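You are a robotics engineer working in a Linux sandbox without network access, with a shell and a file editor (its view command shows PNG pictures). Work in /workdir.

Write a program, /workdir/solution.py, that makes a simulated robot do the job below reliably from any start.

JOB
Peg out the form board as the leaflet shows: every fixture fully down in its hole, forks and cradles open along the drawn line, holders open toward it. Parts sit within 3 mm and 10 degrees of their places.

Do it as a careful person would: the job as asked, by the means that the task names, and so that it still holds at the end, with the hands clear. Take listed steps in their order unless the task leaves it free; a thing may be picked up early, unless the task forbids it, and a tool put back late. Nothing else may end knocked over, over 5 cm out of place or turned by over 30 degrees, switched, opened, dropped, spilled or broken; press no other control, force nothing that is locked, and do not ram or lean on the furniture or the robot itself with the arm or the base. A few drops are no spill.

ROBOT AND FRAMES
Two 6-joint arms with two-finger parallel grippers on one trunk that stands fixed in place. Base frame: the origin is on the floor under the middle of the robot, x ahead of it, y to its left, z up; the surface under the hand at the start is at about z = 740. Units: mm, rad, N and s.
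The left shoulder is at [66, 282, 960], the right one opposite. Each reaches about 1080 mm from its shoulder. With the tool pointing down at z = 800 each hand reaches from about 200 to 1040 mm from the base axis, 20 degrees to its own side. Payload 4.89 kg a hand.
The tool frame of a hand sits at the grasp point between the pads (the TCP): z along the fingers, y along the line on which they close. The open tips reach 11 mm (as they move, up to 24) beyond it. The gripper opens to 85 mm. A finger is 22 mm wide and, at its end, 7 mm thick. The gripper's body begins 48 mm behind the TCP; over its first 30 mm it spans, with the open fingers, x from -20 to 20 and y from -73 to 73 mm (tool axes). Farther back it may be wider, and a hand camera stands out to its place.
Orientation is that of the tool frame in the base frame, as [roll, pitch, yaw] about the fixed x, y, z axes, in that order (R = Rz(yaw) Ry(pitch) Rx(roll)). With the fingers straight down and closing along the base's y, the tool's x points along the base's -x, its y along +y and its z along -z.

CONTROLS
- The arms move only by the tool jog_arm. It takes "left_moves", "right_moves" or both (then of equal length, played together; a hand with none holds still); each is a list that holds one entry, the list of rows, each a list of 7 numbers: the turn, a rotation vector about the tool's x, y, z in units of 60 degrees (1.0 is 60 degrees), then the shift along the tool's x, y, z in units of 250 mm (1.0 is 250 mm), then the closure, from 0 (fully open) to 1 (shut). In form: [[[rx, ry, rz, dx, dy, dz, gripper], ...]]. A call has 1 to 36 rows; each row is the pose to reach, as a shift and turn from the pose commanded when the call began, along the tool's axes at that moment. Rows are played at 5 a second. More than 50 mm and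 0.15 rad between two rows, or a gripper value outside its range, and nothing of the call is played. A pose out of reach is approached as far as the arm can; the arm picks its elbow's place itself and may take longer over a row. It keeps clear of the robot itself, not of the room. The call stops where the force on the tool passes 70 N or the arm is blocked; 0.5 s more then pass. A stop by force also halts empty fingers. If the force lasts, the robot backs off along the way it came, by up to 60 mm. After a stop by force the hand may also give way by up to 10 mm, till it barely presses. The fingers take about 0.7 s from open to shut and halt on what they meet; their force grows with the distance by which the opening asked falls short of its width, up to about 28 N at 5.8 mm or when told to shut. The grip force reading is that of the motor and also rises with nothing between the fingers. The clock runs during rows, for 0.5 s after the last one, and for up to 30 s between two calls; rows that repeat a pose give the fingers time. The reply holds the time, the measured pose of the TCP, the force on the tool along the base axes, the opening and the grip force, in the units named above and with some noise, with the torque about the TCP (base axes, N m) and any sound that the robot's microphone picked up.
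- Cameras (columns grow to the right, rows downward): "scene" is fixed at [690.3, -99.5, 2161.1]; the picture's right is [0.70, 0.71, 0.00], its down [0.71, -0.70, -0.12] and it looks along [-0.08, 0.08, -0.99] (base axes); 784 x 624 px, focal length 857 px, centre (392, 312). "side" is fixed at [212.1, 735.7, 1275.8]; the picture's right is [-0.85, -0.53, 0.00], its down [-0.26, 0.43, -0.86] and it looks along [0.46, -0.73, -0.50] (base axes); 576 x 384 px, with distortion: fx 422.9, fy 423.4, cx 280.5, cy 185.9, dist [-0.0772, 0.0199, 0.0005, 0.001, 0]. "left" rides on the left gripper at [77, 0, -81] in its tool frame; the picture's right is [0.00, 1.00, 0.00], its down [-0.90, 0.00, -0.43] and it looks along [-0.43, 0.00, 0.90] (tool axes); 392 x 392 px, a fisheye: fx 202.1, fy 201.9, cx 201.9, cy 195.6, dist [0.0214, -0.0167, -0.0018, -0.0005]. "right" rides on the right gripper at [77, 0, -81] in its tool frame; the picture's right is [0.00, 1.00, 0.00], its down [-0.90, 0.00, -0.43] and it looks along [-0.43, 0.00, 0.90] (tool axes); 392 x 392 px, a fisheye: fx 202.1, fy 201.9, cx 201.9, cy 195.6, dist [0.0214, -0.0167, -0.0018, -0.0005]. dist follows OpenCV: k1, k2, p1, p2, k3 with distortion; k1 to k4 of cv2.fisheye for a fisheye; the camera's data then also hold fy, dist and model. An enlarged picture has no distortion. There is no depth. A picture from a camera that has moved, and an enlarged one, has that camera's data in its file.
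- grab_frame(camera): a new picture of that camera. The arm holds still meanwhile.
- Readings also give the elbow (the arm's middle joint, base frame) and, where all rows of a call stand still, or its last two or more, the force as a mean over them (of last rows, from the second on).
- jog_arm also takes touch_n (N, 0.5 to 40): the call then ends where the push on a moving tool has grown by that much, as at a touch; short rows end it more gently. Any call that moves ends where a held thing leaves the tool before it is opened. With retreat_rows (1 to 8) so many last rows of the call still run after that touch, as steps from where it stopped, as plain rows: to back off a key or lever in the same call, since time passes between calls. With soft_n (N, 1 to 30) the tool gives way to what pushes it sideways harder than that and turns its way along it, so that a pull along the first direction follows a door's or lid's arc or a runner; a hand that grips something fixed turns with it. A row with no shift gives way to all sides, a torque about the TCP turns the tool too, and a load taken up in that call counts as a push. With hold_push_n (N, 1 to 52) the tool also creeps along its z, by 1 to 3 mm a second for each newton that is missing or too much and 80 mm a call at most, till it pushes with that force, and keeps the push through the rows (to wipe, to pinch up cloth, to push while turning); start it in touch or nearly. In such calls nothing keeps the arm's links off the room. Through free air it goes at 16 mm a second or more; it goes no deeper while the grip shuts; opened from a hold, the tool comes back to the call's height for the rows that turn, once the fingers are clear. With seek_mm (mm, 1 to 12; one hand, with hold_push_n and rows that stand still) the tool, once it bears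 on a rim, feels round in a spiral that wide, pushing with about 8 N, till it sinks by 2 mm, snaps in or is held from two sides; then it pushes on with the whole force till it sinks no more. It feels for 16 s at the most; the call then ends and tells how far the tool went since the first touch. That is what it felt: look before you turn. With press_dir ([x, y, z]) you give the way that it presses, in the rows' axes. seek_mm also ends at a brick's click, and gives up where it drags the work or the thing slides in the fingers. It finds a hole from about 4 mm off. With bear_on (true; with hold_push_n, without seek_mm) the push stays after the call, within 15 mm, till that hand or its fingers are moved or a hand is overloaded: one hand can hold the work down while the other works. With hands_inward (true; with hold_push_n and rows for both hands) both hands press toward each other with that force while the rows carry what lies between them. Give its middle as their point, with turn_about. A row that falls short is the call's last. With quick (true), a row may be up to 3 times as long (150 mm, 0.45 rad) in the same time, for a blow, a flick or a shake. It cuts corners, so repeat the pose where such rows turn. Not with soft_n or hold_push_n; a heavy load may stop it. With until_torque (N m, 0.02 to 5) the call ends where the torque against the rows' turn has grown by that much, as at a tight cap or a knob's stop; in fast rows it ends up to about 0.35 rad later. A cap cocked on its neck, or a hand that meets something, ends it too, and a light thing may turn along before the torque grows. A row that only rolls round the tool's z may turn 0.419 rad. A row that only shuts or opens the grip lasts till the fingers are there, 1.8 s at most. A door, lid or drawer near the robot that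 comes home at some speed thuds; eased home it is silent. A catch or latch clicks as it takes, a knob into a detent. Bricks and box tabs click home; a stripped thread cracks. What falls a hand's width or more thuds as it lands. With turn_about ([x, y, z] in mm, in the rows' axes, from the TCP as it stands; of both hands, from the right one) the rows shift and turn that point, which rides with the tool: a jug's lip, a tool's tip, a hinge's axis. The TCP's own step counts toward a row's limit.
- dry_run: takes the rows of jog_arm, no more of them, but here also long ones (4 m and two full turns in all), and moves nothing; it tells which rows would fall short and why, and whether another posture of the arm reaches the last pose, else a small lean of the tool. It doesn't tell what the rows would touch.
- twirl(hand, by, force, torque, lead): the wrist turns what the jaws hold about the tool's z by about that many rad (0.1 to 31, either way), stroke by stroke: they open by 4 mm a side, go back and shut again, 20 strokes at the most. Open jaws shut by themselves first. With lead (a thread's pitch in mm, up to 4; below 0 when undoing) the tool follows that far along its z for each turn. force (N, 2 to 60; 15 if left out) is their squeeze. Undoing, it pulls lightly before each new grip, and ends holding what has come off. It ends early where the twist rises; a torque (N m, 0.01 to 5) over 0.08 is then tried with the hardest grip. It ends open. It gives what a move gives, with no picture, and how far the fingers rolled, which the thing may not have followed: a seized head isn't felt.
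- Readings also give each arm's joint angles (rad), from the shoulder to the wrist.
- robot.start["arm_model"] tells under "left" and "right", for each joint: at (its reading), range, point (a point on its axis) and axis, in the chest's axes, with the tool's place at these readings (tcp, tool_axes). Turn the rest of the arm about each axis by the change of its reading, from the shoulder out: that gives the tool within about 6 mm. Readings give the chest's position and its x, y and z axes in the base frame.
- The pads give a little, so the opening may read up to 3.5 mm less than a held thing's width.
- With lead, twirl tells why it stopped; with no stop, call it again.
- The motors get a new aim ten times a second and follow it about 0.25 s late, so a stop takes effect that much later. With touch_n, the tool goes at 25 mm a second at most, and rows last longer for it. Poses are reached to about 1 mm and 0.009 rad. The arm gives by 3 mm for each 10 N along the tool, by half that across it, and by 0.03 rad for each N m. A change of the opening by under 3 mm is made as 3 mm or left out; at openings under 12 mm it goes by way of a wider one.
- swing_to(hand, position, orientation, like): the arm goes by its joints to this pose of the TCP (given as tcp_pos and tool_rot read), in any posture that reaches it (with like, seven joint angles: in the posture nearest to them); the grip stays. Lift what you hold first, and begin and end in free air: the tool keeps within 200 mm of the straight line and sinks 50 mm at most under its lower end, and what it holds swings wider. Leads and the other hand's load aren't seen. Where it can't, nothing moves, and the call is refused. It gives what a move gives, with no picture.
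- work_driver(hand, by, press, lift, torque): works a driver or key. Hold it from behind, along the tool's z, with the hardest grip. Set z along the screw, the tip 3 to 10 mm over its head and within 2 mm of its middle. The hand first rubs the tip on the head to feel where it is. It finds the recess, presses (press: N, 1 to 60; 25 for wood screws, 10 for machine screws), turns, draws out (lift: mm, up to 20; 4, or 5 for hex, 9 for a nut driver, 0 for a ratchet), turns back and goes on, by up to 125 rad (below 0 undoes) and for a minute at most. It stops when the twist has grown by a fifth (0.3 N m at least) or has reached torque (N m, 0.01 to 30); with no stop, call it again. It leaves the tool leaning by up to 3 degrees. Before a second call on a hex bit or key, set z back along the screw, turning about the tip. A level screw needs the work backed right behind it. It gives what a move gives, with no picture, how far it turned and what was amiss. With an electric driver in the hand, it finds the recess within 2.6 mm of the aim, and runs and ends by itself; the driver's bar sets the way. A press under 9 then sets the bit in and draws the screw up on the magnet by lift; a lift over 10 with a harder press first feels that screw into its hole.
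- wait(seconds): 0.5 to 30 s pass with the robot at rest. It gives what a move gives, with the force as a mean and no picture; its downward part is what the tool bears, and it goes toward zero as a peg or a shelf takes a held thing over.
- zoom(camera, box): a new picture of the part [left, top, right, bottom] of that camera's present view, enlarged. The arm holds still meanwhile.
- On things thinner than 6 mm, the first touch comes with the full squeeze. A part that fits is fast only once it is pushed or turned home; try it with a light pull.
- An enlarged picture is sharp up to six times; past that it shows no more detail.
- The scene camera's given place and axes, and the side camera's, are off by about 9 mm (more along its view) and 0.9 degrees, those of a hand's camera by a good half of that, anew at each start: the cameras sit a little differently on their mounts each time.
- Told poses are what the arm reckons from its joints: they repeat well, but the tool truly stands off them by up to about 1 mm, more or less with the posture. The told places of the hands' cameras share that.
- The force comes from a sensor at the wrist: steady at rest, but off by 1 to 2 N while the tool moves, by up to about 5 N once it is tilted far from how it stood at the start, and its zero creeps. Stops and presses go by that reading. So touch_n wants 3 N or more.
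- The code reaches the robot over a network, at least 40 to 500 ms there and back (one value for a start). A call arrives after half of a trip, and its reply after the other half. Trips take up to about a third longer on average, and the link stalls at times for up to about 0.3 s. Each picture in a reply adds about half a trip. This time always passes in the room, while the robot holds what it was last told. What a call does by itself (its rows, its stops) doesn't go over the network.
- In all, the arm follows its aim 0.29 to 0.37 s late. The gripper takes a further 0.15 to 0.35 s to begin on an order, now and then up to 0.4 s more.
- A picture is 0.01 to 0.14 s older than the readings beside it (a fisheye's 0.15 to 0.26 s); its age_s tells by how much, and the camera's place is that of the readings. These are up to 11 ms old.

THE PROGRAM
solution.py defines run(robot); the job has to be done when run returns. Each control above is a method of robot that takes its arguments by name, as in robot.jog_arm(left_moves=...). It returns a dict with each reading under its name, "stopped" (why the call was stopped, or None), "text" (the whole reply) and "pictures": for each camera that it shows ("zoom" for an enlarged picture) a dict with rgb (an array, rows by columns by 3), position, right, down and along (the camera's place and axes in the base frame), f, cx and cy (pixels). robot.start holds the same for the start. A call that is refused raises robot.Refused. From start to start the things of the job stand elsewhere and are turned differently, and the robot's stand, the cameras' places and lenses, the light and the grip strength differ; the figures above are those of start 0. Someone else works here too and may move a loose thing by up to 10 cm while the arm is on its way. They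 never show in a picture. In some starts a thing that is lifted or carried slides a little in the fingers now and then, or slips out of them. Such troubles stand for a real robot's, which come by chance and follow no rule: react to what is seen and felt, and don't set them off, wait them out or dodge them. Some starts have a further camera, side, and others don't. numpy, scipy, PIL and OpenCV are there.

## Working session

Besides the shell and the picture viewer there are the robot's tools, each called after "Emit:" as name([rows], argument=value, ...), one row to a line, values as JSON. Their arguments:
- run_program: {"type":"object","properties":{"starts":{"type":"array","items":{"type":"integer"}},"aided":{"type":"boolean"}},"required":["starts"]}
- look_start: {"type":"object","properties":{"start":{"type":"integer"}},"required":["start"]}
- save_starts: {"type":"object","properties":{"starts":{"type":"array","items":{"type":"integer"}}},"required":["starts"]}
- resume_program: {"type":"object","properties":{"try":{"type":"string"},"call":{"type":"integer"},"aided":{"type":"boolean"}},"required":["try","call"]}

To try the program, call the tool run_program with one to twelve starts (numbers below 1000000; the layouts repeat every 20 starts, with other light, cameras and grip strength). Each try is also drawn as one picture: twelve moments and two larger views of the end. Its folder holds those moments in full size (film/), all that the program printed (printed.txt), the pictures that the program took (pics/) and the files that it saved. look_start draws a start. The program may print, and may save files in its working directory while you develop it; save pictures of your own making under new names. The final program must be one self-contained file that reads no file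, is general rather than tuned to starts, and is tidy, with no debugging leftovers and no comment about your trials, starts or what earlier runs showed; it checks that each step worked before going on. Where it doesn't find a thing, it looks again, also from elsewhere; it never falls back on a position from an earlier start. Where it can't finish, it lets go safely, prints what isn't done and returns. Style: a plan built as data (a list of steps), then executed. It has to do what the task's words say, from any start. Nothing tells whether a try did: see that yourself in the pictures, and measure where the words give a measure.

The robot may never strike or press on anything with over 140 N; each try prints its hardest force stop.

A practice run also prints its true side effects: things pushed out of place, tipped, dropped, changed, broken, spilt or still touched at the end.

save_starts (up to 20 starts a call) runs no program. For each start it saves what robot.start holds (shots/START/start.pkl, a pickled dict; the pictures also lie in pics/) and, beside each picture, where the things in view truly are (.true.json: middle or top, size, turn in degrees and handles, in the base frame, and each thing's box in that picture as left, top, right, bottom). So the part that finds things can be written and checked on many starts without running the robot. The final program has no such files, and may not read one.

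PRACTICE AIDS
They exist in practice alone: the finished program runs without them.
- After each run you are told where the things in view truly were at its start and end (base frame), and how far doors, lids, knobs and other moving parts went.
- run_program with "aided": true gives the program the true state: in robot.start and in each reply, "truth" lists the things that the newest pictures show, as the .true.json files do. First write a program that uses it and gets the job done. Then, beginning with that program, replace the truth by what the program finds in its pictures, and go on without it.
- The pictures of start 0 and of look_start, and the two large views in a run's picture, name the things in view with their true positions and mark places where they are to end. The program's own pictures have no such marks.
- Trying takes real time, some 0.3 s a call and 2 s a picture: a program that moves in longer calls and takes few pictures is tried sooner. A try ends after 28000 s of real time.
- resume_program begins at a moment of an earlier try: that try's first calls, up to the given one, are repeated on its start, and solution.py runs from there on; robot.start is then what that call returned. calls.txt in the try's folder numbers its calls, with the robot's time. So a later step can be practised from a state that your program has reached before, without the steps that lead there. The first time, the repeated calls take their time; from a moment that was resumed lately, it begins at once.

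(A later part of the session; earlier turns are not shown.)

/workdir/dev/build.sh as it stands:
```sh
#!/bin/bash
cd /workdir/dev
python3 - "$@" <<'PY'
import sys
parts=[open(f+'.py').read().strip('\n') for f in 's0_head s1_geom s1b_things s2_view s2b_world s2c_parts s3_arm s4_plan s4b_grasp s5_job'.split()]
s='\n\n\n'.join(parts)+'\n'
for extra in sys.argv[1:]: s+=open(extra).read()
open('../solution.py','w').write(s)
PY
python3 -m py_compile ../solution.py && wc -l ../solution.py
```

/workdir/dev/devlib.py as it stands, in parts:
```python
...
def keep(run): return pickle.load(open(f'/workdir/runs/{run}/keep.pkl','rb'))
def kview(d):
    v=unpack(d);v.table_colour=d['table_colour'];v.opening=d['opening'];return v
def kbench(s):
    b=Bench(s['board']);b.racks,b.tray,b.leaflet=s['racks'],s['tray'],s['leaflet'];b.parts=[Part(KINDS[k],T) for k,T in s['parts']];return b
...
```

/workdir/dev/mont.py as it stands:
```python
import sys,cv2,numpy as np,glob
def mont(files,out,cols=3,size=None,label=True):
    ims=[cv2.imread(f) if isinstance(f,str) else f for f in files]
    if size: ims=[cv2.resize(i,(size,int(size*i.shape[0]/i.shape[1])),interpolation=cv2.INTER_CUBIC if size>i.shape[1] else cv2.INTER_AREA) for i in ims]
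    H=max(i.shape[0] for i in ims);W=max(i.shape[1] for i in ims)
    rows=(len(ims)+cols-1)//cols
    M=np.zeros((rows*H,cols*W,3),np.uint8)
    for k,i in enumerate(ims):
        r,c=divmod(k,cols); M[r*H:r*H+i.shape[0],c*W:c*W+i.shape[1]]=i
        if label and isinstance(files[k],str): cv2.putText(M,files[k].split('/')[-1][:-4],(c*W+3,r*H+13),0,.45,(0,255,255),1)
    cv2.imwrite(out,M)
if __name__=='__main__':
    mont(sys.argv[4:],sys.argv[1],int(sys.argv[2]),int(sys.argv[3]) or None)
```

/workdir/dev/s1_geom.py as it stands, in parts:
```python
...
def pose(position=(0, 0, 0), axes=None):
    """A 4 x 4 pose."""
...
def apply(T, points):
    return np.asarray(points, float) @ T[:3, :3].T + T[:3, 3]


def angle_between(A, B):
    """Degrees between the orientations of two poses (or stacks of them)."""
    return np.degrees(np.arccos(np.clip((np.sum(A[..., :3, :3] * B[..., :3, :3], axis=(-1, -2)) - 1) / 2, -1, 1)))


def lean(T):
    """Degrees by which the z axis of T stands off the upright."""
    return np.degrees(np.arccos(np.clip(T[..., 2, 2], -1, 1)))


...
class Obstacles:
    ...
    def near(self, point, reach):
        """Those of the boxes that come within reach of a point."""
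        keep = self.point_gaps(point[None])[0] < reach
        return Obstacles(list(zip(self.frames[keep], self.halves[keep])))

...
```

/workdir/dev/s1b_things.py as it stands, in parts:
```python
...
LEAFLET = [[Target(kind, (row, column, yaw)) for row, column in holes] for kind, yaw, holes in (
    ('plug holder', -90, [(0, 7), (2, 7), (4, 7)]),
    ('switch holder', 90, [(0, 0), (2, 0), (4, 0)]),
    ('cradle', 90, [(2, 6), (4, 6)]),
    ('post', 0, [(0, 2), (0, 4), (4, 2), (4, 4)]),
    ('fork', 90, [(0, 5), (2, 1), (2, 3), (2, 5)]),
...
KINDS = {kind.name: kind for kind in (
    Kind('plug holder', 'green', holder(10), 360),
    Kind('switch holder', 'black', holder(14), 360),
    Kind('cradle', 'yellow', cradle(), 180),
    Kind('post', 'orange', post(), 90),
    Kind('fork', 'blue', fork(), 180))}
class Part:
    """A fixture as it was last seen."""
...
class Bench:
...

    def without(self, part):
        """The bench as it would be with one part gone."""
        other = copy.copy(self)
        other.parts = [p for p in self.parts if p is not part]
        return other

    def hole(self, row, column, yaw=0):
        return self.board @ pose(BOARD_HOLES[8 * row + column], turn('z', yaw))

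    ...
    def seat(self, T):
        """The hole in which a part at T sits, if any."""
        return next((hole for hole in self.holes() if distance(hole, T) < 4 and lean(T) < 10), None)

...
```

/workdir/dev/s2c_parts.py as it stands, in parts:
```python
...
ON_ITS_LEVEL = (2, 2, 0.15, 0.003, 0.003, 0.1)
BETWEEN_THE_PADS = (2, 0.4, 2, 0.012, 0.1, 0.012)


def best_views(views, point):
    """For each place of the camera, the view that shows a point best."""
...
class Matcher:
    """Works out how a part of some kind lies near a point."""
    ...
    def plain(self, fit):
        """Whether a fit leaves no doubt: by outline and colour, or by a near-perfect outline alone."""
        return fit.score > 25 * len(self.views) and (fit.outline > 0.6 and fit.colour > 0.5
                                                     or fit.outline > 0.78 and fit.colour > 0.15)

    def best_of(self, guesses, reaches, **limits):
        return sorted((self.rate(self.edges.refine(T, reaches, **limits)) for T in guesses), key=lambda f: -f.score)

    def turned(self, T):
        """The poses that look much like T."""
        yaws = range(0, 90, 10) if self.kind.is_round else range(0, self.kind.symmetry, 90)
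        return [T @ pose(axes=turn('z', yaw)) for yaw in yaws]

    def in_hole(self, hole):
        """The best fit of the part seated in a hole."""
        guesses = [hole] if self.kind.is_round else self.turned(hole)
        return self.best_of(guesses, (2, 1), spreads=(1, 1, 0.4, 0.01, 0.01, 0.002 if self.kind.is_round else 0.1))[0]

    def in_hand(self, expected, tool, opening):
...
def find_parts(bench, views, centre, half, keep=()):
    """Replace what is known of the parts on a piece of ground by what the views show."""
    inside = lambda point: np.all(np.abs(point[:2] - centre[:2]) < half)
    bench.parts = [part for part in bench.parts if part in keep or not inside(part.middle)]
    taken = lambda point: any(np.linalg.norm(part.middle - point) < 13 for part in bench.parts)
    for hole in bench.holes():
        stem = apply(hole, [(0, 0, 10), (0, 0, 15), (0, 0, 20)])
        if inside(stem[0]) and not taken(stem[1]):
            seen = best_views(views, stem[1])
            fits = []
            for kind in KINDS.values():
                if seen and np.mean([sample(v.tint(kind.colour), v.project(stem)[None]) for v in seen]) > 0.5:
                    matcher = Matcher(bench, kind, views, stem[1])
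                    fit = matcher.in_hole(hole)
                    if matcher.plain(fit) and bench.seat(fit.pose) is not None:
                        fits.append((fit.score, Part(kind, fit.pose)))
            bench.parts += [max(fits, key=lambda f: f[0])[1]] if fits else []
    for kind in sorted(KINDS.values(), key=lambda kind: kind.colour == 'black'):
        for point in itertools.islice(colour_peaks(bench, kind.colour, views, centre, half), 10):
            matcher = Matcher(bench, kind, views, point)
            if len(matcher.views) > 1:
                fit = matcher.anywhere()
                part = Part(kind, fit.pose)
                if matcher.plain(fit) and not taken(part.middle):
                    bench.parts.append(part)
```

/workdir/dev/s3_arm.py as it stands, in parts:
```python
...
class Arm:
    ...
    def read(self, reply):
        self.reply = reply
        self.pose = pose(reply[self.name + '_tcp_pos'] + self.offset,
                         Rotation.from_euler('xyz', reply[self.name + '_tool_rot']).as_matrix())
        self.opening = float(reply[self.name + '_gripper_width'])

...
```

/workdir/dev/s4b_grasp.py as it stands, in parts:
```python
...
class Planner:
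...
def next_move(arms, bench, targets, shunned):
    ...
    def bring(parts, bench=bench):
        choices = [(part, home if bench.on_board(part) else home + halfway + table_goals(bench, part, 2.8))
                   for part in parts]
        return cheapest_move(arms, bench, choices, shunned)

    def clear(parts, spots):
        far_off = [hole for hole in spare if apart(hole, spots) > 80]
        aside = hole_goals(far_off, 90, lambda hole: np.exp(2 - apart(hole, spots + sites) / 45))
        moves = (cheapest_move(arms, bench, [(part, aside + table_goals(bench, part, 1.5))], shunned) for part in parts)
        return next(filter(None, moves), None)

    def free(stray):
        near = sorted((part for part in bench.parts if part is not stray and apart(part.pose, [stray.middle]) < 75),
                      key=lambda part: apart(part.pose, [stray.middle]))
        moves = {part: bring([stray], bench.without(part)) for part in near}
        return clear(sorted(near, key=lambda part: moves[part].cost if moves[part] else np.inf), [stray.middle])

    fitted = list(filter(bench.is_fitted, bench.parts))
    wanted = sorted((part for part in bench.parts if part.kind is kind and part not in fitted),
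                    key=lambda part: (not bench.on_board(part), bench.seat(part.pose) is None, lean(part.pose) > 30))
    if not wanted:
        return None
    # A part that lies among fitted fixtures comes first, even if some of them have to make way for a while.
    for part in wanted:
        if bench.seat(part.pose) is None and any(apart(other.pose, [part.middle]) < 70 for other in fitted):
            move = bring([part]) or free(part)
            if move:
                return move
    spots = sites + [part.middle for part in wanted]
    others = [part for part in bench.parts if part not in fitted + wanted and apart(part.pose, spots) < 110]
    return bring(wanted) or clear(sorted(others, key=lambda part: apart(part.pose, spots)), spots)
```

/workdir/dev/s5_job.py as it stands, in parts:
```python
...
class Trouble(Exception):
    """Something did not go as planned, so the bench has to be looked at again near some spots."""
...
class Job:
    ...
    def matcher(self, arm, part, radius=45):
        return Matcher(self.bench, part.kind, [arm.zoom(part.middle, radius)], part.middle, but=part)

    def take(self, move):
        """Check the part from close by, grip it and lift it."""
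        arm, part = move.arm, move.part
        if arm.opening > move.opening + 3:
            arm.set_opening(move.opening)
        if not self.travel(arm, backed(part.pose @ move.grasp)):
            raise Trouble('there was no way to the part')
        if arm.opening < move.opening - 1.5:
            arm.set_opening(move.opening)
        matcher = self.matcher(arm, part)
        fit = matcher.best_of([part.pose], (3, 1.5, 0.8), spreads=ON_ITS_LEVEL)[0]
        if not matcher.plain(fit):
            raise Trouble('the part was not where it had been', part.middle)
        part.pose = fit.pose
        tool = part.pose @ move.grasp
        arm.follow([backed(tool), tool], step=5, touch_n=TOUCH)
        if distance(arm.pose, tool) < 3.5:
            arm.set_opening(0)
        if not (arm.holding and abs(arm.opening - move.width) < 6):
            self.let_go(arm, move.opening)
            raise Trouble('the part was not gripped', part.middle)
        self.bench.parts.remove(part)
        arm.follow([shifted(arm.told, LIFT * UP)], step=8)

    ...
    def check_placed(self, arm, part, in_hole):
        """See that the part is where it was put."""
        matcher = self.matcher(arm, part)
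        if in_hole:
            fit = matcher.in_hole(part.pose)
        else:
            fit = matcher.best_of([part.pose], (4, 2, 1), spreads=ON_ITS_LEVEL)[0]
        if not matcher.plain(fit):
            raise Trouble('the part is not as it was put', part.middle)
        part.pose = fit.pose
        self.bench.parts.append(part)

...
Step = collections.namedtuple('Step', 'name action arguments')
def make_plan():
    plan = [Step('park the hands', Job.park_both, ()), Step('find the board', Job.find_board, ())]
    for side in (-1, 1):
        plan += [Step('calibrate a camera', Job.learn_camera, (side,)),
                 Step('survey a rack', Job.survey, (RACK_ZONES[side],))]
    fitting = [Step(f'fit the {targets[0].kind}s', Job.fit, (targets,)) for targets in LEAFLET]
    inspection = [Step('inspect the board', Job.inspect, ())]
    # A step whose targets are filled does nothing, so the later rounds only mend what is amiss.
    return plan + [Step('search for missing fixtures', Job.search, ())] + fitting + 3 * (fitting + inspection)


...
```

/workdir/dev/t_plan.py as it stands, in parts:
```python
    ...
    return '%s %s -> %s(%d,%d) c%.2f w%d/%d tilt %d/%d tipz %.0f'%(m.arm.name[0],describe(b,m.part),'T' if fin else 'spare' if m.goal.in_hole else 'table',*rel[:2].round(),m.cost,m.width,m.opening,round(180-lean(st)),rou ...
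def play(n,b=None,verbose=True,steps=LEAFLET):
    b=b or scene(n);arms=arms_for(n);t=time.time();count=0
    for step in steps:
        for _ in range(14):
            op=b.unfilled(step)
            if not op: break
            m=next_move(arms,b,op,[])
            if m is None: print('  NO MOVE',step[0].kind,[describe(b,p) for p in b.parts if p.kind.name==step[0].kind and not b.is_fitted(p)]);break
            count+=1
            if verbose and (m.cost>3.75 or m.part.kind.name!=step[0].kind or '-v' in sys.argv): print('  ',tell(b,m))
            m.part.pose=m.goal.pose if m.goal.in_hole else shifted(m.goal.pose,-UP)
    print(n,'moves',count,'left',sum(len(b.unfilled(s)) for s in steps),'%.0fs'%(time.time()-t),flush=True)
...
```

View /tmp/a.png

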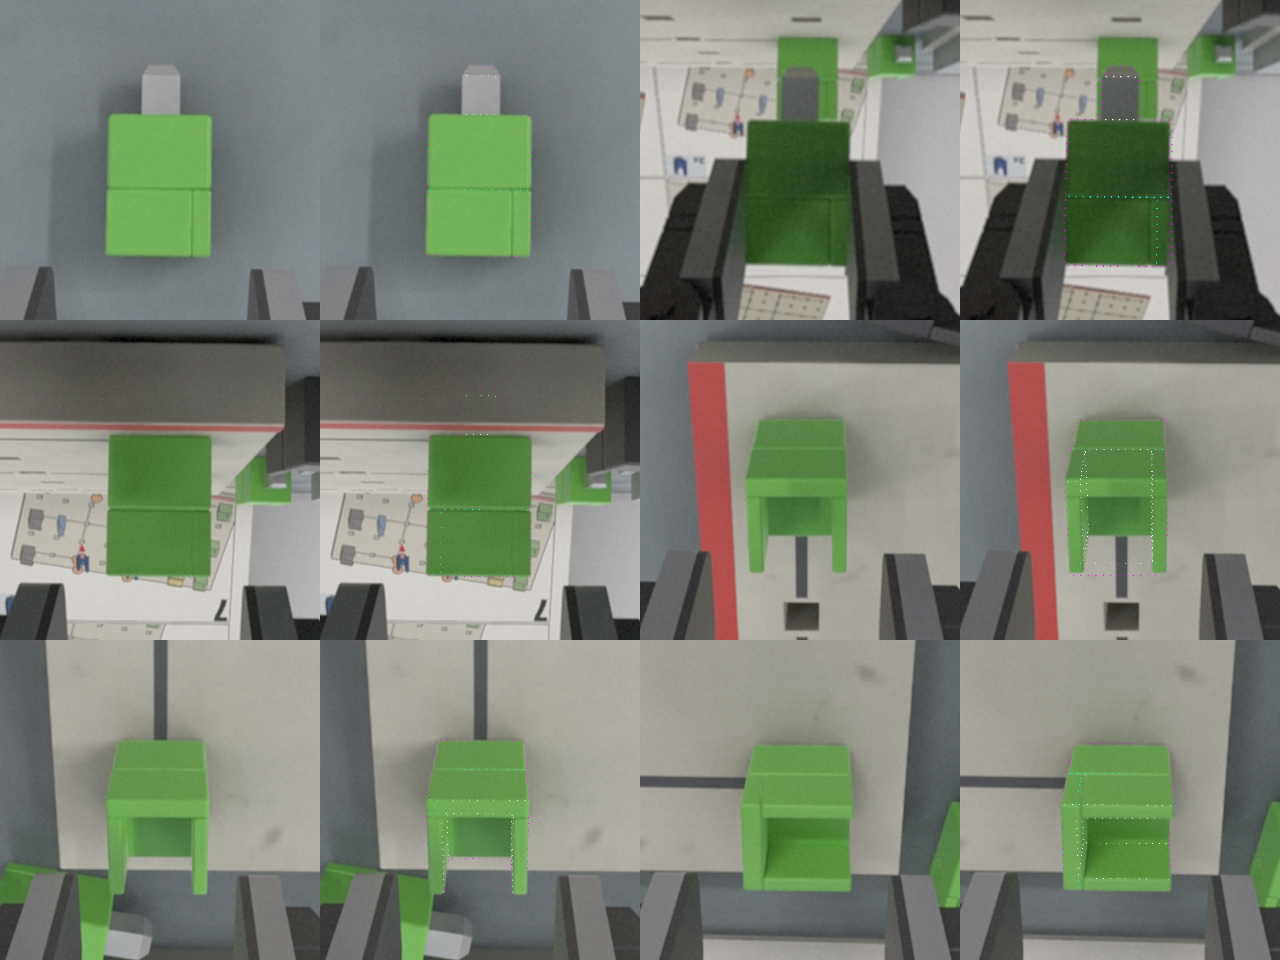

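```bash
cd /workdir/dev; cat devlib.py | head -60; cat > t_turn.py <<'E'
from devlib import *
import glob,os
for d in sorted(glob.glob('/workdir/runs/'+sys.argv[1])):
    run=os.path.basename(d)
    try: K=keep(run)
    except Exception as e: continue
    out=[]
    for n,k in enumerate(K):
        if k['tag']!='look' or k['kind']=='post': continue
        b=kbench(k['bench']);kind=KINDS[k['kind']];T=k['after'];mid=apply(T,kind.solid.middle)
        but=min(b.parts,key=lambda p:np.linalg.norm(p.middle-mid));but=but if np.linalg.norm(but.middle-mid)<6 else None
        m=Matcher(b,kind,[kview(k['views'][0])],mid,but=but)
        f=[m.best_of([G],(3,1.5,0.8),spreads=ON_ITS_LEVEL)[0] for G in m.turned(T)]
        if not m.plain(f[0]): continue
        j=1+int(np.argmax([x.score for x in f[1:]]))
        gap=f[0].score-f[j].score
        if gap<12: out.append('#%d %s%s s%.0f gap%.1f(%d)'%(n,kind.name[:2],'' if lean(T)<8 else 'L',f[0].score,gap,90*j))
    print(run,len(K),out,flush=True)
E
OMP_NUM_THREADS=1 timeout 550 python3 t_turn.py '016*' > /tmp/p1.txt & OMP_NUM_THREADS=1 timeout 550 python3 t_turn.py '015*' > /tmp/p2.txt; wait; cat /tmp/p1.txt /tmp/p2.txt
```

```text
import pickle,sys,glob,time,os
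D=os.path.dirname(os.path.abspath(__file__))
for f in ['s0_head','s1_geom','s1b_things','s2_view','s2b_world','s2c_parts','s3_arm','s4_plan','s4b_grasp','s5_job']:
    if os.path.exists(f'{D}/{f}.py'): exec(compile(open(f'{D}/{f}.py').read(),f,'exec'))
from mont import mont
def overlay(view,solid,T,img=None,up=2,col=(255,0,255),fit=None):
    if img is None: img=cv2.resize(view.rgb[:,:,::-1],None,fx=up,fy=up,interpolation=cv2.INTER_CUBIC)
    idx,rim=(fit or EdgeFit(solid,[view])).visible(view,T)
    for p,r,s in zip(view.project(apply(T,solid.point[idx])),rim,solid.seam[idx]):
        cv2.circle(img,tuple(np.round((p+.5)*up-.5).astype(int)),1 if up>1.5 else 0,(255,255,0) if s else col if r else (255,255,255),-1)
    return img
def crop(img,view,X,half,up=2,out=300):
    c=(view.project(np.asarray(X,float))+.5)*up;h=half*view.scale(np.asarray(X,float))*up
    k=out/(2*h);return cv2.warpAffine(img,np.array([[k,0,-k*(c[0]-h)],[0,k,-k*(c[1]-h)]]),(out,out),flags=cv2.INTER_LINEAR)
def unpack(d):
    return View(dict(rgb=cv2.imdecode(d['png'],1),f=d['f'],cx=d['cx'],cy=d['cy']),d['camera'],d['tool'],d.get('opening',85.3))
def load(run):
    D=pickle.load(open(glob.glob(f'/workdir/runs/{run}')[0]+'/data.pkl','rb'))
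    b=Bench(D['board']);b.racks,b.tray,b.leaflet=D['racks'],D['tray'],D['leaflet']
    V={n:[[unpack(d) for d in vs] for vs in rest] for n,rest in D['views'].items()}
    for n,(w0,w,c) in V.items():
        sh=table_colour(w0+w)
        for v in w0+w+c: v.table_colour=sh
    return b,V,D
def keep(run): return pickle.load(open(f'/workdir/runs/{run}/keep.pkl','rb'))
def kview(d):
    v=unpack(d);v.table_colour=d['table_colour'];v.opening=d['opening'];return v
def kbench(s):
    b=Bench(s['board']);b.racks,b.tray,b.leaflet=s['racks'],s['tray'],s['leaflet'];b.parts=[Part(KINDS[k],T) for k,T in s['parts']];return b
import json
def wides(run,n):
    """wide views (from pics/) that belong to the close views of survey n"""
    k=keep(run)[n];close=[kview(d) for d in k['views']]
    files=sorted(glob.glob(f'/workdir/runs/{run}/pics/*_zoom.json'),key=lambda f:int(os.path.basename(f).split('_')[0]))
    J=[json.load(open(f)) for f in files];out=[];seen=set()
    for v in close:
        key=tuple(v.eye.round())
        if key in seen: continue
        seen.add(key)
        for i,(f,j) in enumerate(zip(files,J)):
            if abs(j['cx']-v.centre[0]-.5)<.01 and abs(j['cy']-v.centre[1]-.5)<.01 and abs(j['f']-v.f)<.01:
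                rgb=cv2.imread(f.replace('.json','.png'))[:,:,::-1]
                if rgb.shape==v.rgb.shape and np.abs(rgb.astype(int)-v.rgb).mean()<.5:
                    w=dict(J[i-1],rgb=cv2.imread(files[i-1].replace('.json','.png'))[:,:,::-1].copy())
                    out.append(View(w,v.camera,v.tool,v.opening,v.table_colour));break
    return out,close,k
def picview(f,opening=85.3):
    j=json.load(open(f.replace('.png','.json')));j['rgb']=cv2.imread(f)[:,:,::-1].copy();cam=pose(j['position'],picture_axes(j))
    return View(j,cam) if 'scene' in f else View(j,cam,cam@inverse(CAMERA_MOUNT),opening)
def pics(run,pat): return sorted(glob.glob(f'/workdir/runs/{run}/pics/*_{pat}.png'),key=lambda f:int(os.path.basename(f).split('_')[0]))
016_start33 67 []
016_start40 69 []
016_start41 99 ['#4 plL s73 gap6.8(180)', '#5 plL s66 gap4.4(180)', '#6 plL s54 gap0.6(180)', '#8 pl s46 gap0.4(180)', '#9 plL s78 gap0.0(180)', '#10 plL s78 gap0.8(180)', '#11 plL s55 gap0.9(180)', '#13 pl s46 gap0.1(180)', '#14 pl s49 gap-33.4(180)', '#26 pl s69 gap11.5(180)', '#30 pl s61 gap7.6(180)', '#32 pl s62 gap11.1(180)']
016_start42 62 ['#11 swL s67 gap11.8(180)', '#13 sw s66 gap6.8(180)']
016_start43 62 []
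016_start44 69 ['#8 plL s77 gap5.2(180)', '#10 pl s70 gap7.1(180)', '#17 swL s93 gap2.4(180)', '#18 swL s93 gap3.5(180)']
016_start45 81 ['#8 plL s66 gap4.0(180)', '#9 plL s68 gap3.2(180)', '#16 swL s42 gap1.0(180)', '#18 swL s89 gap11.1(180)', '#28 swL s75 gap11.0(180)']
016_start46 66 ['#19 swL s93 gap2.7(180)', '#20 swL s92 gap0.5(180)', '#23 sw s77 gap8.9(180)']
015_start33 0 []
015_start34 75 ['#21 swL s73 gap7.5(180)', '#22 swL s78 gap9.6(180)']
015_start35 74 ['#18 swL s71 gap8.2(180)', '#19 swL s73 gap6.7(180)', '#25 swL s91 gap0.7(180)', '#26 swL s91 gap0.3(180)']
015_start36 67 []
015_start37 72 []
015_start38 64 []
015_start39 74 ['#17 swL s66 gap6.5(180)', '#18 swL s65 gap5.0(180)', '#21 sw s74 gap9.3(180)']
015_start47 63 ['#19 sw s68 gap6.3(180)']
```

```bash
cd /workdir/dev; python3 - <<'E'
def sub(f,*pairs):
    s=open(f).read()
    for a,b in pairs:
        assert s.count(a)==1,(f,a,s.count(a))
        s=s.replace(a,b)
    open(f,'w').write(s)
sub('s2c_parts.py',
('''BETWEEN_THE_PADS = (2, 0.4, 2, 0.012, 0.1, 0.012)
''','''BETWEEN_THE_PADS = (2, 0.4, 2, 0.012, 0.1, 0.012)
# Seen from the side a holder looks alike both ways round, so one picture needs this lead to overrule what is known.
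CLEAR_LEAD = 8.0
'''),
('''    def in_hole(self, hole):
        """The best fit of the part seated in a hole."""
        guesses = [hole] if self.kind.is_round else self.turned(hole)
        return self.best_of(guesses, (2, 1), spreads=(1, 1, 0.4, 0.01, 0.01, 0.002 if self.kind.is_round else 0.1))[0]
''','''    def near(self, T, reaches, spreads=ON_ITS_LEVEL, lead=CLEAR_LEAD):
        """The best fit near T, or that of the part turned another way if its score has the lead."""
        fits = self.best_of([T] if self.kind.is_round else self.turned(T), reaches, spreads=spreads)
        return max(fits, key=lambda fit: fit.score + lead * (angle_between(fit.pose, T) < 45))

    def in_hole(self, hole, lead=CLEAR_LEAD):
        """The best fit of the part seated in a hole."""
        return self.near(hole, (2, 1), (1, 1, 0.4, 0.01, 0.01, 0.002 if self.kind.is_round else 0.1), lead)
'''),
('''fit = matcher.in_hole(hole)
''','''fit = matcher.in_hole(hole, lead=0)
'''))
sub('s5_job.py',
('''        fit = matcher.best_of([part.pose], (3, 1.5, 0.8), spreads=ON_ITS_LEVEL)[0]
        if not matcher.plain(fit):
            raise Trouble('the part was not where it had been', part.middle)
        part.pose = fit.pose
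''','''        fit = matcher.near(part.pose, (3, 1.5, 0.8))
        if not matcher.plain(fit):
            raise Trouble('the part was not where it had been', part.middle)
        expected, part.pose = part.pose, fit.pose
        if angle_between(expected, part.pose) > 45:
            raise Trouble('the part faces another way than it seemed to')
'''),
('''        if in_hole:
            fit = matcher.in_hole(part.pose)
        else:
            fit = matcher.best_of([part.pose], (4, 2, 1), spreads=ON_ITS_LEVEL)[0]
''','''        fit = matcher.in_hole(part.pose) if in_hole else matcher.near(part.pose, (4, 2, 1))
'''),
('''    plan = [Step('park the hands', Job.park_both, ()), Step('find the board', Job.find_board, ())]
''','''    """The list of steps. A fitting step whose targets are filled does nothing, so repeats only mend what is amiss."""
    plan = [Step('park the hands', Job.park_both, ()), Step('find the board', Job.find_board, ())]
'''),
('''    fitting = [Step(f'fit the {targets[0].kind}s', Job.fit, (targets,)) for targets in LEAFLET]
    inspection = [Step('inspect the board', Job.inspect, ())]
    # A step whose targets are filled does nothing, so the later rounds only mend what is amiss.
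    return plan + [Step('search for missing fixtures', Job.search, ())] + fitting + 3 * (fitting + inspection)
''','''    plan.append(Step('search for missing fixtures', Job.search, ()))
    fitting = [Step(f'fit the {targets[0].kind}s', Job.fit, (targets,)) for targets in LEAFLET]
    for count in range(1, len(fitting) + 1):
        plan += fitting[:count]
    return plan + 3 * (fitting + [Step('inspect the board', Job.inspect, ())])
'''))
sub('s1b_things.py',
('''    def without(self, part):
        """The bench as it would be with one part gone."""
        other = copy.copy(self)
        other.parts = [p for p in self.parts if p is not part]
        return other
''','''    def imagine(self, part, T=None):
        """The bench as it would be with one part at another pose, or else gone."""
        other = copy.copy(self)
        other.parts = [p for p in self.parts if p is not part] + ([] if T is None else [Part(part.kind, T)])
        return other
'''))
sub('s4b_grasp.py',
('''    def clear(parts, spots):
''','''    def clear(parts, spots, bench=bench):
'''),
("bench.without(part)","bench.imagine(part)"),
('''    fitted = list(filter(bench.is_fitted, bench.parts))
    wanted =''','''    def rescue(move):
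        """A move for a loose part that the given move would wall in."""
        site, after = [move.goal.pose[:3, 3]], bench.imagine(move.part, move.goal.pose)
        loose = [part for part in bench.parts if part is not move.part and bench.seat(part.pose) is None]
        return clear([part for part in loose if apart(part.pose, site) < 70 and not clear([part], site, after)], site)

    fitted = list(filter(bench.is_fitted, bench.parts))
    wanted ='''),
('''    return bring(wanted) or clear(sorted(others, key=lambda part: apart(part.pose, spots)), spots)
''','''    move = bring(wanted)
    if move is None:
        return clear(sorted(others, key=lambda part: apart(part.pose, spots)), spots)
    return rescue(move) or move
'''))
s=open('t_plan.py').read()
print(s.count('steps=LEAFLET'))
E
sed -n '/^def next_move/,$p' s4b_grasp.py; OMP_NUM_THREADS=1 timeout 570 python3 t_plan.py 1 -v > /tmp/p1.txt & OMP_NUM_THREADS=1 timeout 570 python3 t_plan.py 2 5 8 13 14 15 > /tmp/p2.txt; wait; cat /tmp/p1.txt /tmp/p2.txt
```

```text
1
def next_move(arms, bench, targets, shunned):
    """A move toward filling one of the open targets: straight in, by way of a spare hole or the table, or
    clearing something else out of the way. None if there is no such move."""
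    kind = KINDS[targets[0].kind]
    holes = [bench.hole(*target.place) for target in targets]
    used = {target.place[:2] for step in LEAFLET for target in step}
    spare = [bench.hole(*place) for place in itertools.product(range(5), range(8)) if place not in used]
    apart = lambda T, spots: min((np.linalg.norm((T[:3, 3] - spot)[:2]) for spot in spots), default=np.inf)
    sites = [hole[:3, 3] for hole in holes]
    home = hole_goals(holes, kind.symmetry, lambda hole: 0.0)
    halfway = hole_goals(spare, 90, lambda hole: 0.7 + apart(hole, sites) / 400)

    def bring(parts, bench=bench):
        choices = [(part, home if bench.on_board(part) else home + halfway + table_goals(bench, part, 2.8))
                   for part in parts]
        return cheapest_move(arms, bench, choices, shunned)

    def clear(parts, spots, bench=bench):
        far_off = [hole for hole in spare if apart(hole, spots) > 80]
        aside = hole_goals(far_off, 90, lambda hole: np.exp(2 - apart(hole, spots + sites) / 45))
        moves = (cheapest_move(arms, bench, [(part, aside + table_goals(bench, part, 1.5))], shunned) for part in parts)
        return next(filter(None, moves), None)

    def free(stray):
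        near = sorted((part for part in bench.parts if part is not stray and apart(part.pose, [stray.middle]) < 75),
                      key=lambda part: apart(part.pose, [stray.middle]))
        moves = {part: bring([stray], bench.imagine(part)) for part in near}
        return clear(sorted(near, key=lambda part: moves[part].cost if moves[part] else np.inf), [stray.middle])

    def rescue(move):
        """A move for a loose part that the given move would wall in."""
        site, after = [move.goal.pose[:3, 3]], bench.imagine(move.part, move.goal.pose)
        loose = [part for part in bench.parts if part is not move.part and bench.seat(part.pose) is None]
        return clear([part for part in loose if apart(part.pose, site) < 70 and not clear([part], site, after)], site)

    fitted = list(filter(bench.is_fitted, bench.parts))
    wanted = sorted((part for part in bench.parts if part.kind is kind and part not in fitted),
                    key=lambda part: (not bench.on_board(part), bench.seat(part.pose) is None, lean(part.pose) > 30))
    if not wanted:
        return None
    # A part that lies among fitted fixtures comes first, even if some of them have to make way for a while.
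    for part in wanted:
        if bench.seat(part.pose) is None and any(apart(other.pose, [part.middle]) < 70 for other in fitted):
            move = bring([part]) or free(part)
            if move:
                return move
    spots = sites + [part.middle for part in wanted]
    others = [part for part in bench.parts if part not in fitted + wanted and apart(part.pose, spots) < 110]
    move = bring(wanted)
    if move is None:
        return clear(sorted(others, key=lambda part: apart(part.pose, spots)), spots)
    return rescue(move) or move
   l pl:L90(-163,343,-7) h-168 xz-0.0 -> table(-205,-9) c3.43 w22/32 tilt 0/0 tipz 11
   r pl:L89(-204,0,-8) h90 xz0.0 -> T(0,157) c1.77 w22/32 tilt 30/60 tipz 15
   l pl:L89(154,313,-7) h-39 xz-0.0 -> table(-205,81) c3.48 w22/32 tilt 1/0 tipz 11
   l sw:L89(-66,203,-6) h-12 xz1.0 -> table(-205,-9) c4.38 w30/40 tilt 29/30 tipz 15
   l pl:L89(-205,90,-8) h90 xz0.0 -> T(-90,157) c1.79 w22/32 tilt 30/60 tipz 15
   l pl:L89(113,204,-6) h-10 xz1.0 -> table(-205,81) c3.83 w20/30 tilt 0/0 tipz 29
   r pl:L89(-205,90,-7) h90 xz1.0 -> T(90,158) c1.60 w20/30 tilt 45/45 tipz 15
   l sw:seat(84,294,12) y-179 -> T(-90,-158) c0.32 w28/38 tilt 0/0 tipz 7
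   r sw:L89(-204,0,-7) h90 xz1.0 -> T(0,-158) c1.62 w28/38 tilt 45/45 tipz 15
   l sw:L89(1,413,-6) h54 xz-1.0 -> spare(90,-113) c2.38 w28/38 tilt 45/45 tipz 15
   r po:L57(103,-195,0) h88 xz-0.4 -> spare(-90,112) c1.67 w19/29 tilt 27/30 tipz 32
   r sw:seat(90,-112,9) y0 -> T(90,-158) c0.34 w28/38 tilt 0/0 tipz 7
   l cr:seat(-83,294,11) y90 -> T(0,112) c0.39 w21/31 tilt 0/0 tipz 8
   l cr:seat(-28,244,11) y0 -> T(90,112) c0.37 w21/31 tilt 0/0 tipz 8
   r po:up(-46,-210,9) y35 -> T(90,-68) c1.05 w19/29 tilt 0/0 tipz 18
   r po:up(16,-212,9) y42 -> T(-90,22) c1.02 w19/29 tilt 0/0 tipz 18
   r po:seat(-90,112,14) y90 -> T(90,22) c1.02 w19/29 tilt 0/0 tipz 16
   r po:up(-43,-376,9) y47 -> T(-90,-68) c1.05 w19/29 tilt 0/0 tipz 18
   r fo:seat(-84,-294,19) y88 -> T(-90,68) c0.20 w20/30 tilt 0/0 tipz 10
   r fo:seat(-28,-344,19) y88 -> T(0,68) c0.39 w20/30 tilt 0/0 tipz 12
   r fo:seat(-29,-244,19) y0 -> T(0,-23) c0.18 w20/30 tilt 1/0 tipz 10
   r fo:seat(27,-344,19) y89 -> T(0,-112) c0.38 w20/30 tilt 0/0 tipz 12
   r fo:seat(27,-294,19) y90 -> T(45,-67) c0.36 w20/30 tilt 0/0 tipz 12
   r fo:seat(83,-344,19) y1 -> T(45,23) c0.31 w20/30 tilt 0/0 tipz 12
   r fo:seat(83,-294,19) y1 -> T(-45,22) c0.16 w20/30 tilt 0/0 tipz 10
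1 moves 25 left 0 70s
2 moves 20 left 0 59s
5 moves 24 left 0 24s
   l sw:L89(163,212,-3) h5 xz-0.0 -> table(-205,81) c3.84 w30/40 tilt 0/0 tipz 15
   l cr:L88(3,201,-7) h-24 xz-0.0 -> table(-205,82) c4.67 w30/40 tilt 1/0 tipz 13
8 moves 21 left 0 23s
13 moves 23 left 0 28s
   l cr:L90(-30,204,-7) h-28 xz-0.0 -> table(-205,82) c5.02 w30/40 tilt 0/0 tipz 13
   r po:L90(154,-209,-8) h18 xz-1.0 -> table(-205,-76) c3.86 w14/24 tilt 8/8 tipz 18
14 moves 25 left 0 24s
15 moves 24 left 0 26s
```

```bash
cd /workdir/dev; ./build.sh x_log.py
```

```text
1955 ../solution.py
```

Emit:
run_program(starts=[61,81,54,48,50,59], aided=true)

```text
start 61: the program ran to its end; ended at 1308 s after 613 calls; force stops 0; side effects: none; picture: runs/017_start61/film.png
truly, at the start (base frame, mm): form board middle [655.0, -20.0, 749.0], turned -90.0 degrees; plug holder middle [491.0, 324.0, 750.0], turned 102.0 degrees; plug holder middle [810.0, 294.0, 750.0], turned -130.0 degrees; plug holder middle [769.0, 185.0, 751.0], turned 144.0 degrees; switch holder middle [589.0, 184.0, 751.0], turned 168.0 degrees; switch holder middle [656.0, 393.0, 751.0], turned 75.0 degrees; switch holder middle [739.0, 275.0, 770.0], turned 180.0 degrees; ferrite cradle middle [571.0, 275.0, 768.0], turned -90.0 degrees; ferrite cradle middle [627.0, 225.0, 768.0], turned 0.0 degrees; corner post middle [672.0, -233.0, 766.0], turned 130.0 degrees; corner post middle [610.0, -231.0, 766.0], turned -91.0 degrees; corner post middle [612.0, -397.0, 766.0], turned -77.0 degrees; corner post middle [760.0, -216.0, 757.0], turned 165.0 degrees; routing fork middle [683.0, -365.0, 777.0], turned -90.0 degrees; routing fork middle [739.0, -315.0, 777.0], turned 0.0 degrees; routing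 fork middle [571.0, -315.0, 777.0], turned -90.0 degrees
truly, at the end (base frame, mm): form board middle [655.0, -20.0, 749.0], turned -90.0 degrees; plug holder middle [655.0, 137.0, 767.0], turned -90.0 degrees; plug holder middle [565.0, 137.0, 767.0], turned -90.0 degrees; plug holder middle [745.0, 138.0, 767.0], turned -90.0 degrees; switch holder middle [655.0, -178.0, 767.0], turned 89.0 degrees; switch holder middle [745.0, -177.0, 767.0], turned 90.0 degrees; switch holder middle [565.0, -178.0, 767.0], turned 90.0 degrees; ferrite cradle middle [655.0, 92.0, 765.0], turned -90.0 degrees; ferrite cradle middle [745.0, 92.0, 765.0], turned -90.0 degrees; corner post middle [565.0, 3.0, 773.0], turned -175.0 degrees; corner post middle [745.0, 3.0, 773.0], turned -5.0 degrees; corner post middle [745.0, -87.0, 773.0], turned 178.0 degrees; corner post middle [565.0, -87.0, 773.0], turned 86.0 degrees; routing fork middle [655.0, -133.0, 774.0], turned 90.0 degrees; routing fork middle [610.0, 2.0, 774.0], turned 0.0 degrees; routing fork middle [565.0, 47.0, 774.0], turned 90.0 degrees
The form board is pegged out.

start 81: the program ran to its end; ended at 1235 s after 595 calls; force stops 0; side effects: none; picture: runs/017_start81/film.png
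truly, at the start (base frame, mm): form board middle [655.0, -20.0, 749.0], turned -90.0 degrees; plug holder middle [491.0, 324.0, 750.0], turned 102.0 degrees; plug holder middle [809.0, 295.0, 750.0], turned -130.0 degrees; plug holder middle [768.0, 185.0, 751.0], turned 144.0 degrees; switch holder middle [589.0, 184.0, 751.0], turned 168.0 degrees; switch holder middle [656.0, 394.0, 751.0], turned 75.0 degrees; switch holder middle [739.0, 275.0, 770.0], turned -180.0 degrees; ferrite cradle middle [571.0, 275.0, 768.0], turned -90.0 degrees; ferrite cradle middle [627.0, 225.0, 768.0], turned 0.0 degrees; corner post middle [672.0, -233.0, 766.0], turned 131.0 degrees; corner post middle [610.0, -231.0, 766.0], turned -91.0 degrees; corner post middle [612.0, -397.0, 766.0], turned -77.0 degrees; corner post middle [760.0, -215.0, 757.0], turned 165.0 degrees; routing fork middle [683.0, -365.0, 777.0], turned -90.0 degrees; routing fork middle [739.0, -315.0, 777.0], turned 0.0 degrees; routing fork middle [571.0, -315.0, 777.0], turned -90.0 degrees
truly, at the end (base frame, mm): form board middle [655.0, -20.0, 749.0], turned -90.0 degrees; plug holder middle [655.0, 138.0, 767.0], turned -90.0 degrees; plug holder middle [565.0, 138.0, 767.0], turned -91.0 degrees; plug holder middle [745.0, 137.0, 767.0], turned -90.0 degrees; switch holder middle [655.0, -177.0, 767.0], turned 90.0 degrees; switch holder middle [745.0, -178.0, 767.0], turned 90.0 degrees; switch holder middle [565.0, -177.0, 767.0], turned 90.0 degrees; ferrite cradle middle [655.0, 93.0, 765.0], turned -90.0 degrees; ferrite cradle middle [745.0, 93.0, 765.0], turned -91.0 degrees; corner post middle [565.0, 3.0, 773.0], turned -176.0 degrees; corner post middle [745.0, -87.0, 773.0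], turned 5.0 degrees; corner post middle [565.0, -87.0, 773.0], turned 86.0 degrees; corner post middle [745.0, 3.0, 773.0], turned 91.0 degrees; routing fork middle [655.0, -133.0, 774.0], turned 90.0 degrees; routing fork middle [610.0, 2.0, 774.0], turned -1.0 degrees; routing fork middle [565.0, 47.0, 774.0], turned 90.0 degrees
The form board is pegged out.

start 54: the program ran to its end; ended at 1476 s after 766 calls; force stops 0; side effects: none; picture: runs/017_start54/film.png
truly, at the start (base frame, mm): form board middle [605.0, -70.0, 749.0], turned -90.0 degrees; plug holder middle [438.0, 266.0, 751.0], turned 6.0 degrees; plug holder middle [577.0, 225.0, 770.0], turned 0.0 degrees; plug holder middle [451.0, 192.0, 751.0], turned -7.0 degrees; switch holder middle [703.0, 307.0, 761.0], turned 87.0 degrees; switch holder middle [610.0, 339.0, 754.0], turned 6.0 degrees; switch holder middle [689.0, 225.0, 770.0], turned 180.0 degrees; ferrite cradle middle [578.0, 358.0, 753.0], turned -111.0 degrees; ferrite cradle middle [576.0, 135.0, 750.0], turned 62.0 degrees; corner post middle [758.0, -280.0, 750.0], turned -67.0 degrees; corner post middle [535.0, -449.0, 766.0], turned -132.0 degrees; corner post middle [725.0, -404.0, 766.0], turned 0.0 degrees; corner post middle [518.0, -282.0, 766.0], turned 53.0 degrees; routing fork middle [633.0, -415.0, 777.0], turned -90.0 degrees; routing fork middle [689.0, -365.0, 777.0], turned 0.0 degrees; routing fork middle [521.0, -365.0, 777.0], turned -90.0 degrees
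truly, at the end (base frame, mm): form board middle [605.0, -70.0, 749.0], turned -90.0 degrees; plug holder middle [695.0, 87.0, 767.0], turned -90.0 degrees; plug holder middle [515.0, 88.0, 767.0], turned -90.0 degrees; plug holder middle [605.0, 87.0, 767.0], turned -90.0 degrees; switch holder middle [605.0, -228.0, 767.0], turned 90.0 degrees; switch holder middle [695.0, -227.0, 767.0], turned 90.0 degrees; switch holder middle [515.0, -227.0, 767.0], turned 90.0 degrees; ferrite cradle middle [695.0, 43.0, 765.0], turned -90.0 degrees; ferrite cradle middle [605.0, 42.0, 765.0], turned 90.0 degrees; corner post middle [695.0, -138.0, 773.0], turned -176.0 degrees; corner post middle [695.0, -47.0, 773.0], turned 5.0 degrees; corner post middle [515.0, -137.0, 773.0], turned -175.0 degrees; corner post middle [515.0, -48.0, 773.0], turned 87.0 degrees; routing fork middle [605.0, -183.0, 774.0], turned 90.0 degrees; routing fork middle [560.0, -48.0, 774.0], turned -180.0 degrees; routing fork middle [515.0, -2.0, 774.0], turned 90.0 degrees
plug holder: the part slipped out of the fingers
post: the part slipped out of the fingers
fork: the part slipped out of the fingers
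fork: the part slipped out of the fingers
The form board is pegged out.

start 48: the program ran to its end; ended at 1479 s after 705 calls; force stops 0; side effects: none; picture: runs/017_start48/film.png
truly, at the start (base frame, mm): form board middle [705.0, 30.0, 749.0], turned -90.0 degrees; plug holder middle [621.0, 375.0, 770.0], turned -90.0 degrees; plug holder middle [677.0, 325.0, 770.0], turned 0.0 degrees; plug holder middle [825.0, 372.0, 761.0], turned -56.0 degrees; switch holder middle [621.0, 275.0, 770.0], turned 180.0 degrees; switch holder middle [868.0, 243.0, 754.0], turned 95.0 degrees; switch holder middle [722.0, 431.0, 751.0], turned -168.0 degrees; ferrite cradle middle [621.0, 325.0, 768.0], turned -90.0 degrees; ferrite cradle middle [709.0, 232.0, 750.0], turned 65.0 degrees; corner post middle [627.0, -183.0, 766.0], turned 77.0 degrees; corner post middle [589.0, -334.0, 766.0], turned 110.0 degrees; corner post middle [677.0, -265.0, 775.0], turned -90.0 degrees; corner post middle [733.0, -215.0, 775.0], turned 0.0 degrees; routing fork middle [733.0, -315.0, 777.0], turned -90.0 degrees; routing fork middle [789.0, -265.0, 777.0], turned 0.0 degrees; routing fork middle [621.0, -265.0, 777.0], turned -90.0 degrees
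truly, at the end (base frame, mm): form board middle [705.0, 30.0, 749.0], turned -90.0 degrees; plug holder middle [794.0, 188.0, 767.0], turned -90.0 degrees; plug holder middle [614.0, 187.0, 767.0], turned -90.0 degrees; plug holder middle [704.0, 188.0, 767.0], turned -89.0 degrees; switch holder middle [615.0, -128.0, 767.0], turned 90.0 degrees; switch holder middle [795.0, -127.0, 767.0], turned 91.0 degrees; switch holder middle [705.0, -127.0, 767.0], turned 90.0 degrees; ferrite cradle middle [794.0, 143.0, 765.0], turned -90.0 degrees; ferrite cradle middle [704.0, 143.0, 765.0], turned -89.0 degrees; corner post middle [615.0, 52.0, 773.0], turned 89.0 degrees; corner post middle [615.0, -38.0, 773.0], turned 88.0 degrees; corner post middle [795.0, -37.0, 773.0], turned 0.0 degrees; corner post middle [794.0, 53.0, 773.0], turned 5.0 degrees; routing fork middle [705.0, -82.0, 774.0], turned 90.0 degrees; routing fork middle [659.0, 52.0, 774.0], turned 1.0 degrees; routing fork middle [615.0, 97.0, 774.0], turned -90.0 degrees
cradle: the arm did not get where it was sent; it was put back
The form board is pegged out.

start 50: the program ran to its end; ended at 1497 s after 640 calls; force stops 0; side effects: none; picture: runs/017_start50/film.png
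truly, at the start (base frame, mm): form board middle [755.0, -20.0, 749.0], turned -90.0 degrees; plug holder middle [925.0, 282.0, 751.0], turned 36.0 degrees; plug holder middle [842.0, 182.0, 756.0], turned 90.0 degrees; plug holder middle [783.0, 275.0, 770.0], turned 85.0 degrees; switch holder middle [671.0, 225.0, 770.0], turned 180.0 degrees; switch holder middle [783.0, 325.0, 770.0], turned -90.0 degrees; switch holder middle [715.0, 396.0, 754.0], turned 10.0 degrees; ferrite cradle middle [671.0, 275.0, 768.0], turned -90.0 degrees; ferrite cradle middle [739.0, 183.0, 750.0], turned -114.0 degrees; corner post middle [661.0, -266.0, 775.0], turned -92.0 degrees; corner post middle [757.0, -448.0, 750.0], turned 6.0 degrees; corner post middle [715.0, -318.0, 776.0], turned -92.0 degrees; corner post middle [773.0, -270.0, 775.0], turned -2.0 degrees; routing fork middle [770.0, -370.0, 777.0], turned -92.0 degrees; routing fork middle [827.0, -322.0, 777.0], turned -2.0 degrees; routing fork middle [659.0, -316.0, 777.0], turned -92.0 degrees
truly, at the end (base frame, mm): form board middle [755.0, -20.0, 749.0], turned -90.0 degrees; plug holder middle [755.0, 138.0, 767.0], turned -90.0 degrees; plug holder middle [845.0, 138.0, 767.0], turned -90.0 degrees; plug holder middle [665.0, 138.0, 767.0], turned -90.0 degrees; switch holder middle [666.0, -177.0, 767.0], turned 90.0 degrees; switch holder middle [755.0, -177.0, 767.0], turned 90.0 degrees; switch holder middle [846.0, -177.0, 767.0], turned 90.0 degrees; ferrite cradle middle [755.0, 92.0, 765.0], turned -90.0 degrees; ferrite cradle middle [845.0, 93.0, 765.0], turned -90.0 degrees; corner post middle [845.0, -87.0, 773.0], turned -89.0 degrees; corner post middle [665.0, 3.0, 773.0], turned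 -1.0 degrees; corner post middle [846.0, 3.0, 773.0], turned -90.0 degrees; corner post middle [666.0, -87.0, 773.0], turned 0.0 degrees; routing fork middle [755.0, -132.0, 774.0], turned 89.0 degrees; routing fork middle [710.0, 3.0, 774.0], turned 0.0 degrees; routing fork middle [666.0, 47.0, 774.0], turned 90.0 degrees
switch holder: the part slipped out of the fingers
switch holder: the arm did not get where it was sent
post: the part slipped out of the fingers
The form board is pegged out.

start 59: the program ran to its end; ended at 1301 s after 552 calls; force stops 0; side effects: none; picture: runs/017_start59/film.png
truly, at the start (base frame, mm): form board middle [605.0, -70.0, 749.0], turned -90.0 degrees; plug holder middle [587.0, 365.0, 751.0], turned -83.0 degrees; plug holder middle [577.0, 225.0, 770.0], turned 0.0 degrees; plug holder middle [633.0, 175.0, 770.0], turned -90.0 degrees; switch holder middle [439.0, 186.0, 754.0], turned 88.0 degrees; switch holder middle [500.0, 348.0, 751.0], turned 98.0 degrees; switch holder middle [754.0, 177.0, 751.0], turned 24.0 degrees; ferrite cradle middle [706.0, 133.0, 754.0], turned 75.0 degrees; ferrite cradle middle [577.0, 175.0, 768.0], turned 0.0 degrees; corner post middle [439.0, -308.0, 750.0], turned 87.0 degrees; corner post middle [486.0, -446.0, 766.0], turned -175.0 degrees; corner post middle [577.0, -365.0, 776.0], turned -90.0 degrees; corner post middle [739.0, -321.0, 756.0], turned -88.0 degrees; routing fork middle [633.0, -415.0, 777.0], turned -90.0 degrees; routing fork middle [689.0, -365.0, 777.0], turned 0.0 degrees; routing fork middle [521.0, -365.0, 777.0], turned -90.0 degrees
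truly, at the end (base frame, mm): form board middle [605.0, -70.0, 749.0], turned -90.0 degrees; plug holder middle [515.0, 88.0, 767.0], turned -90.0 degrees; plug holder middle [695.0, 88.0, 767.0], turned -90.0 degrees; plug holder middle [605.0, 88.0, 767.0], turned -90.0 degrees; switch holder middle [515.0, -227.0, 767.0], turned 90.0 degrees; switch holder middle [695.0, -228.0, 767.0], turned 90.0 degrees; switch holder middle [605.0, -227.0, 767.0], turned 90.0 degrees; ferrite cradle middle [695.0, 42.0, 765.0], turned 90.0 degrees; ferrite cradle middle [605.0, 43.0, 765.0], turned -90.0 degrees; corner post middle [515.0, -47.0, 773.0], turned 89.0 degrees; corner post middle [515.0, -137.0, 773.0], turned -86.0 degrees; corner post middle [695.0, -137.0, 773.0], turned -91.0 degrees; corner post middle [695.0, -47.0, 773.0], turned -91.0 degrees; routing fork middle [605.0, -183.0, 774.0], turned 90.0 degrees; routing fork middle [560.0, -47.0, 774.0], turned 0.0 degrees; routing fork middle [515.0, -3.0, 774.0], turned 90.0 degrees
The form board is pegged out.
```

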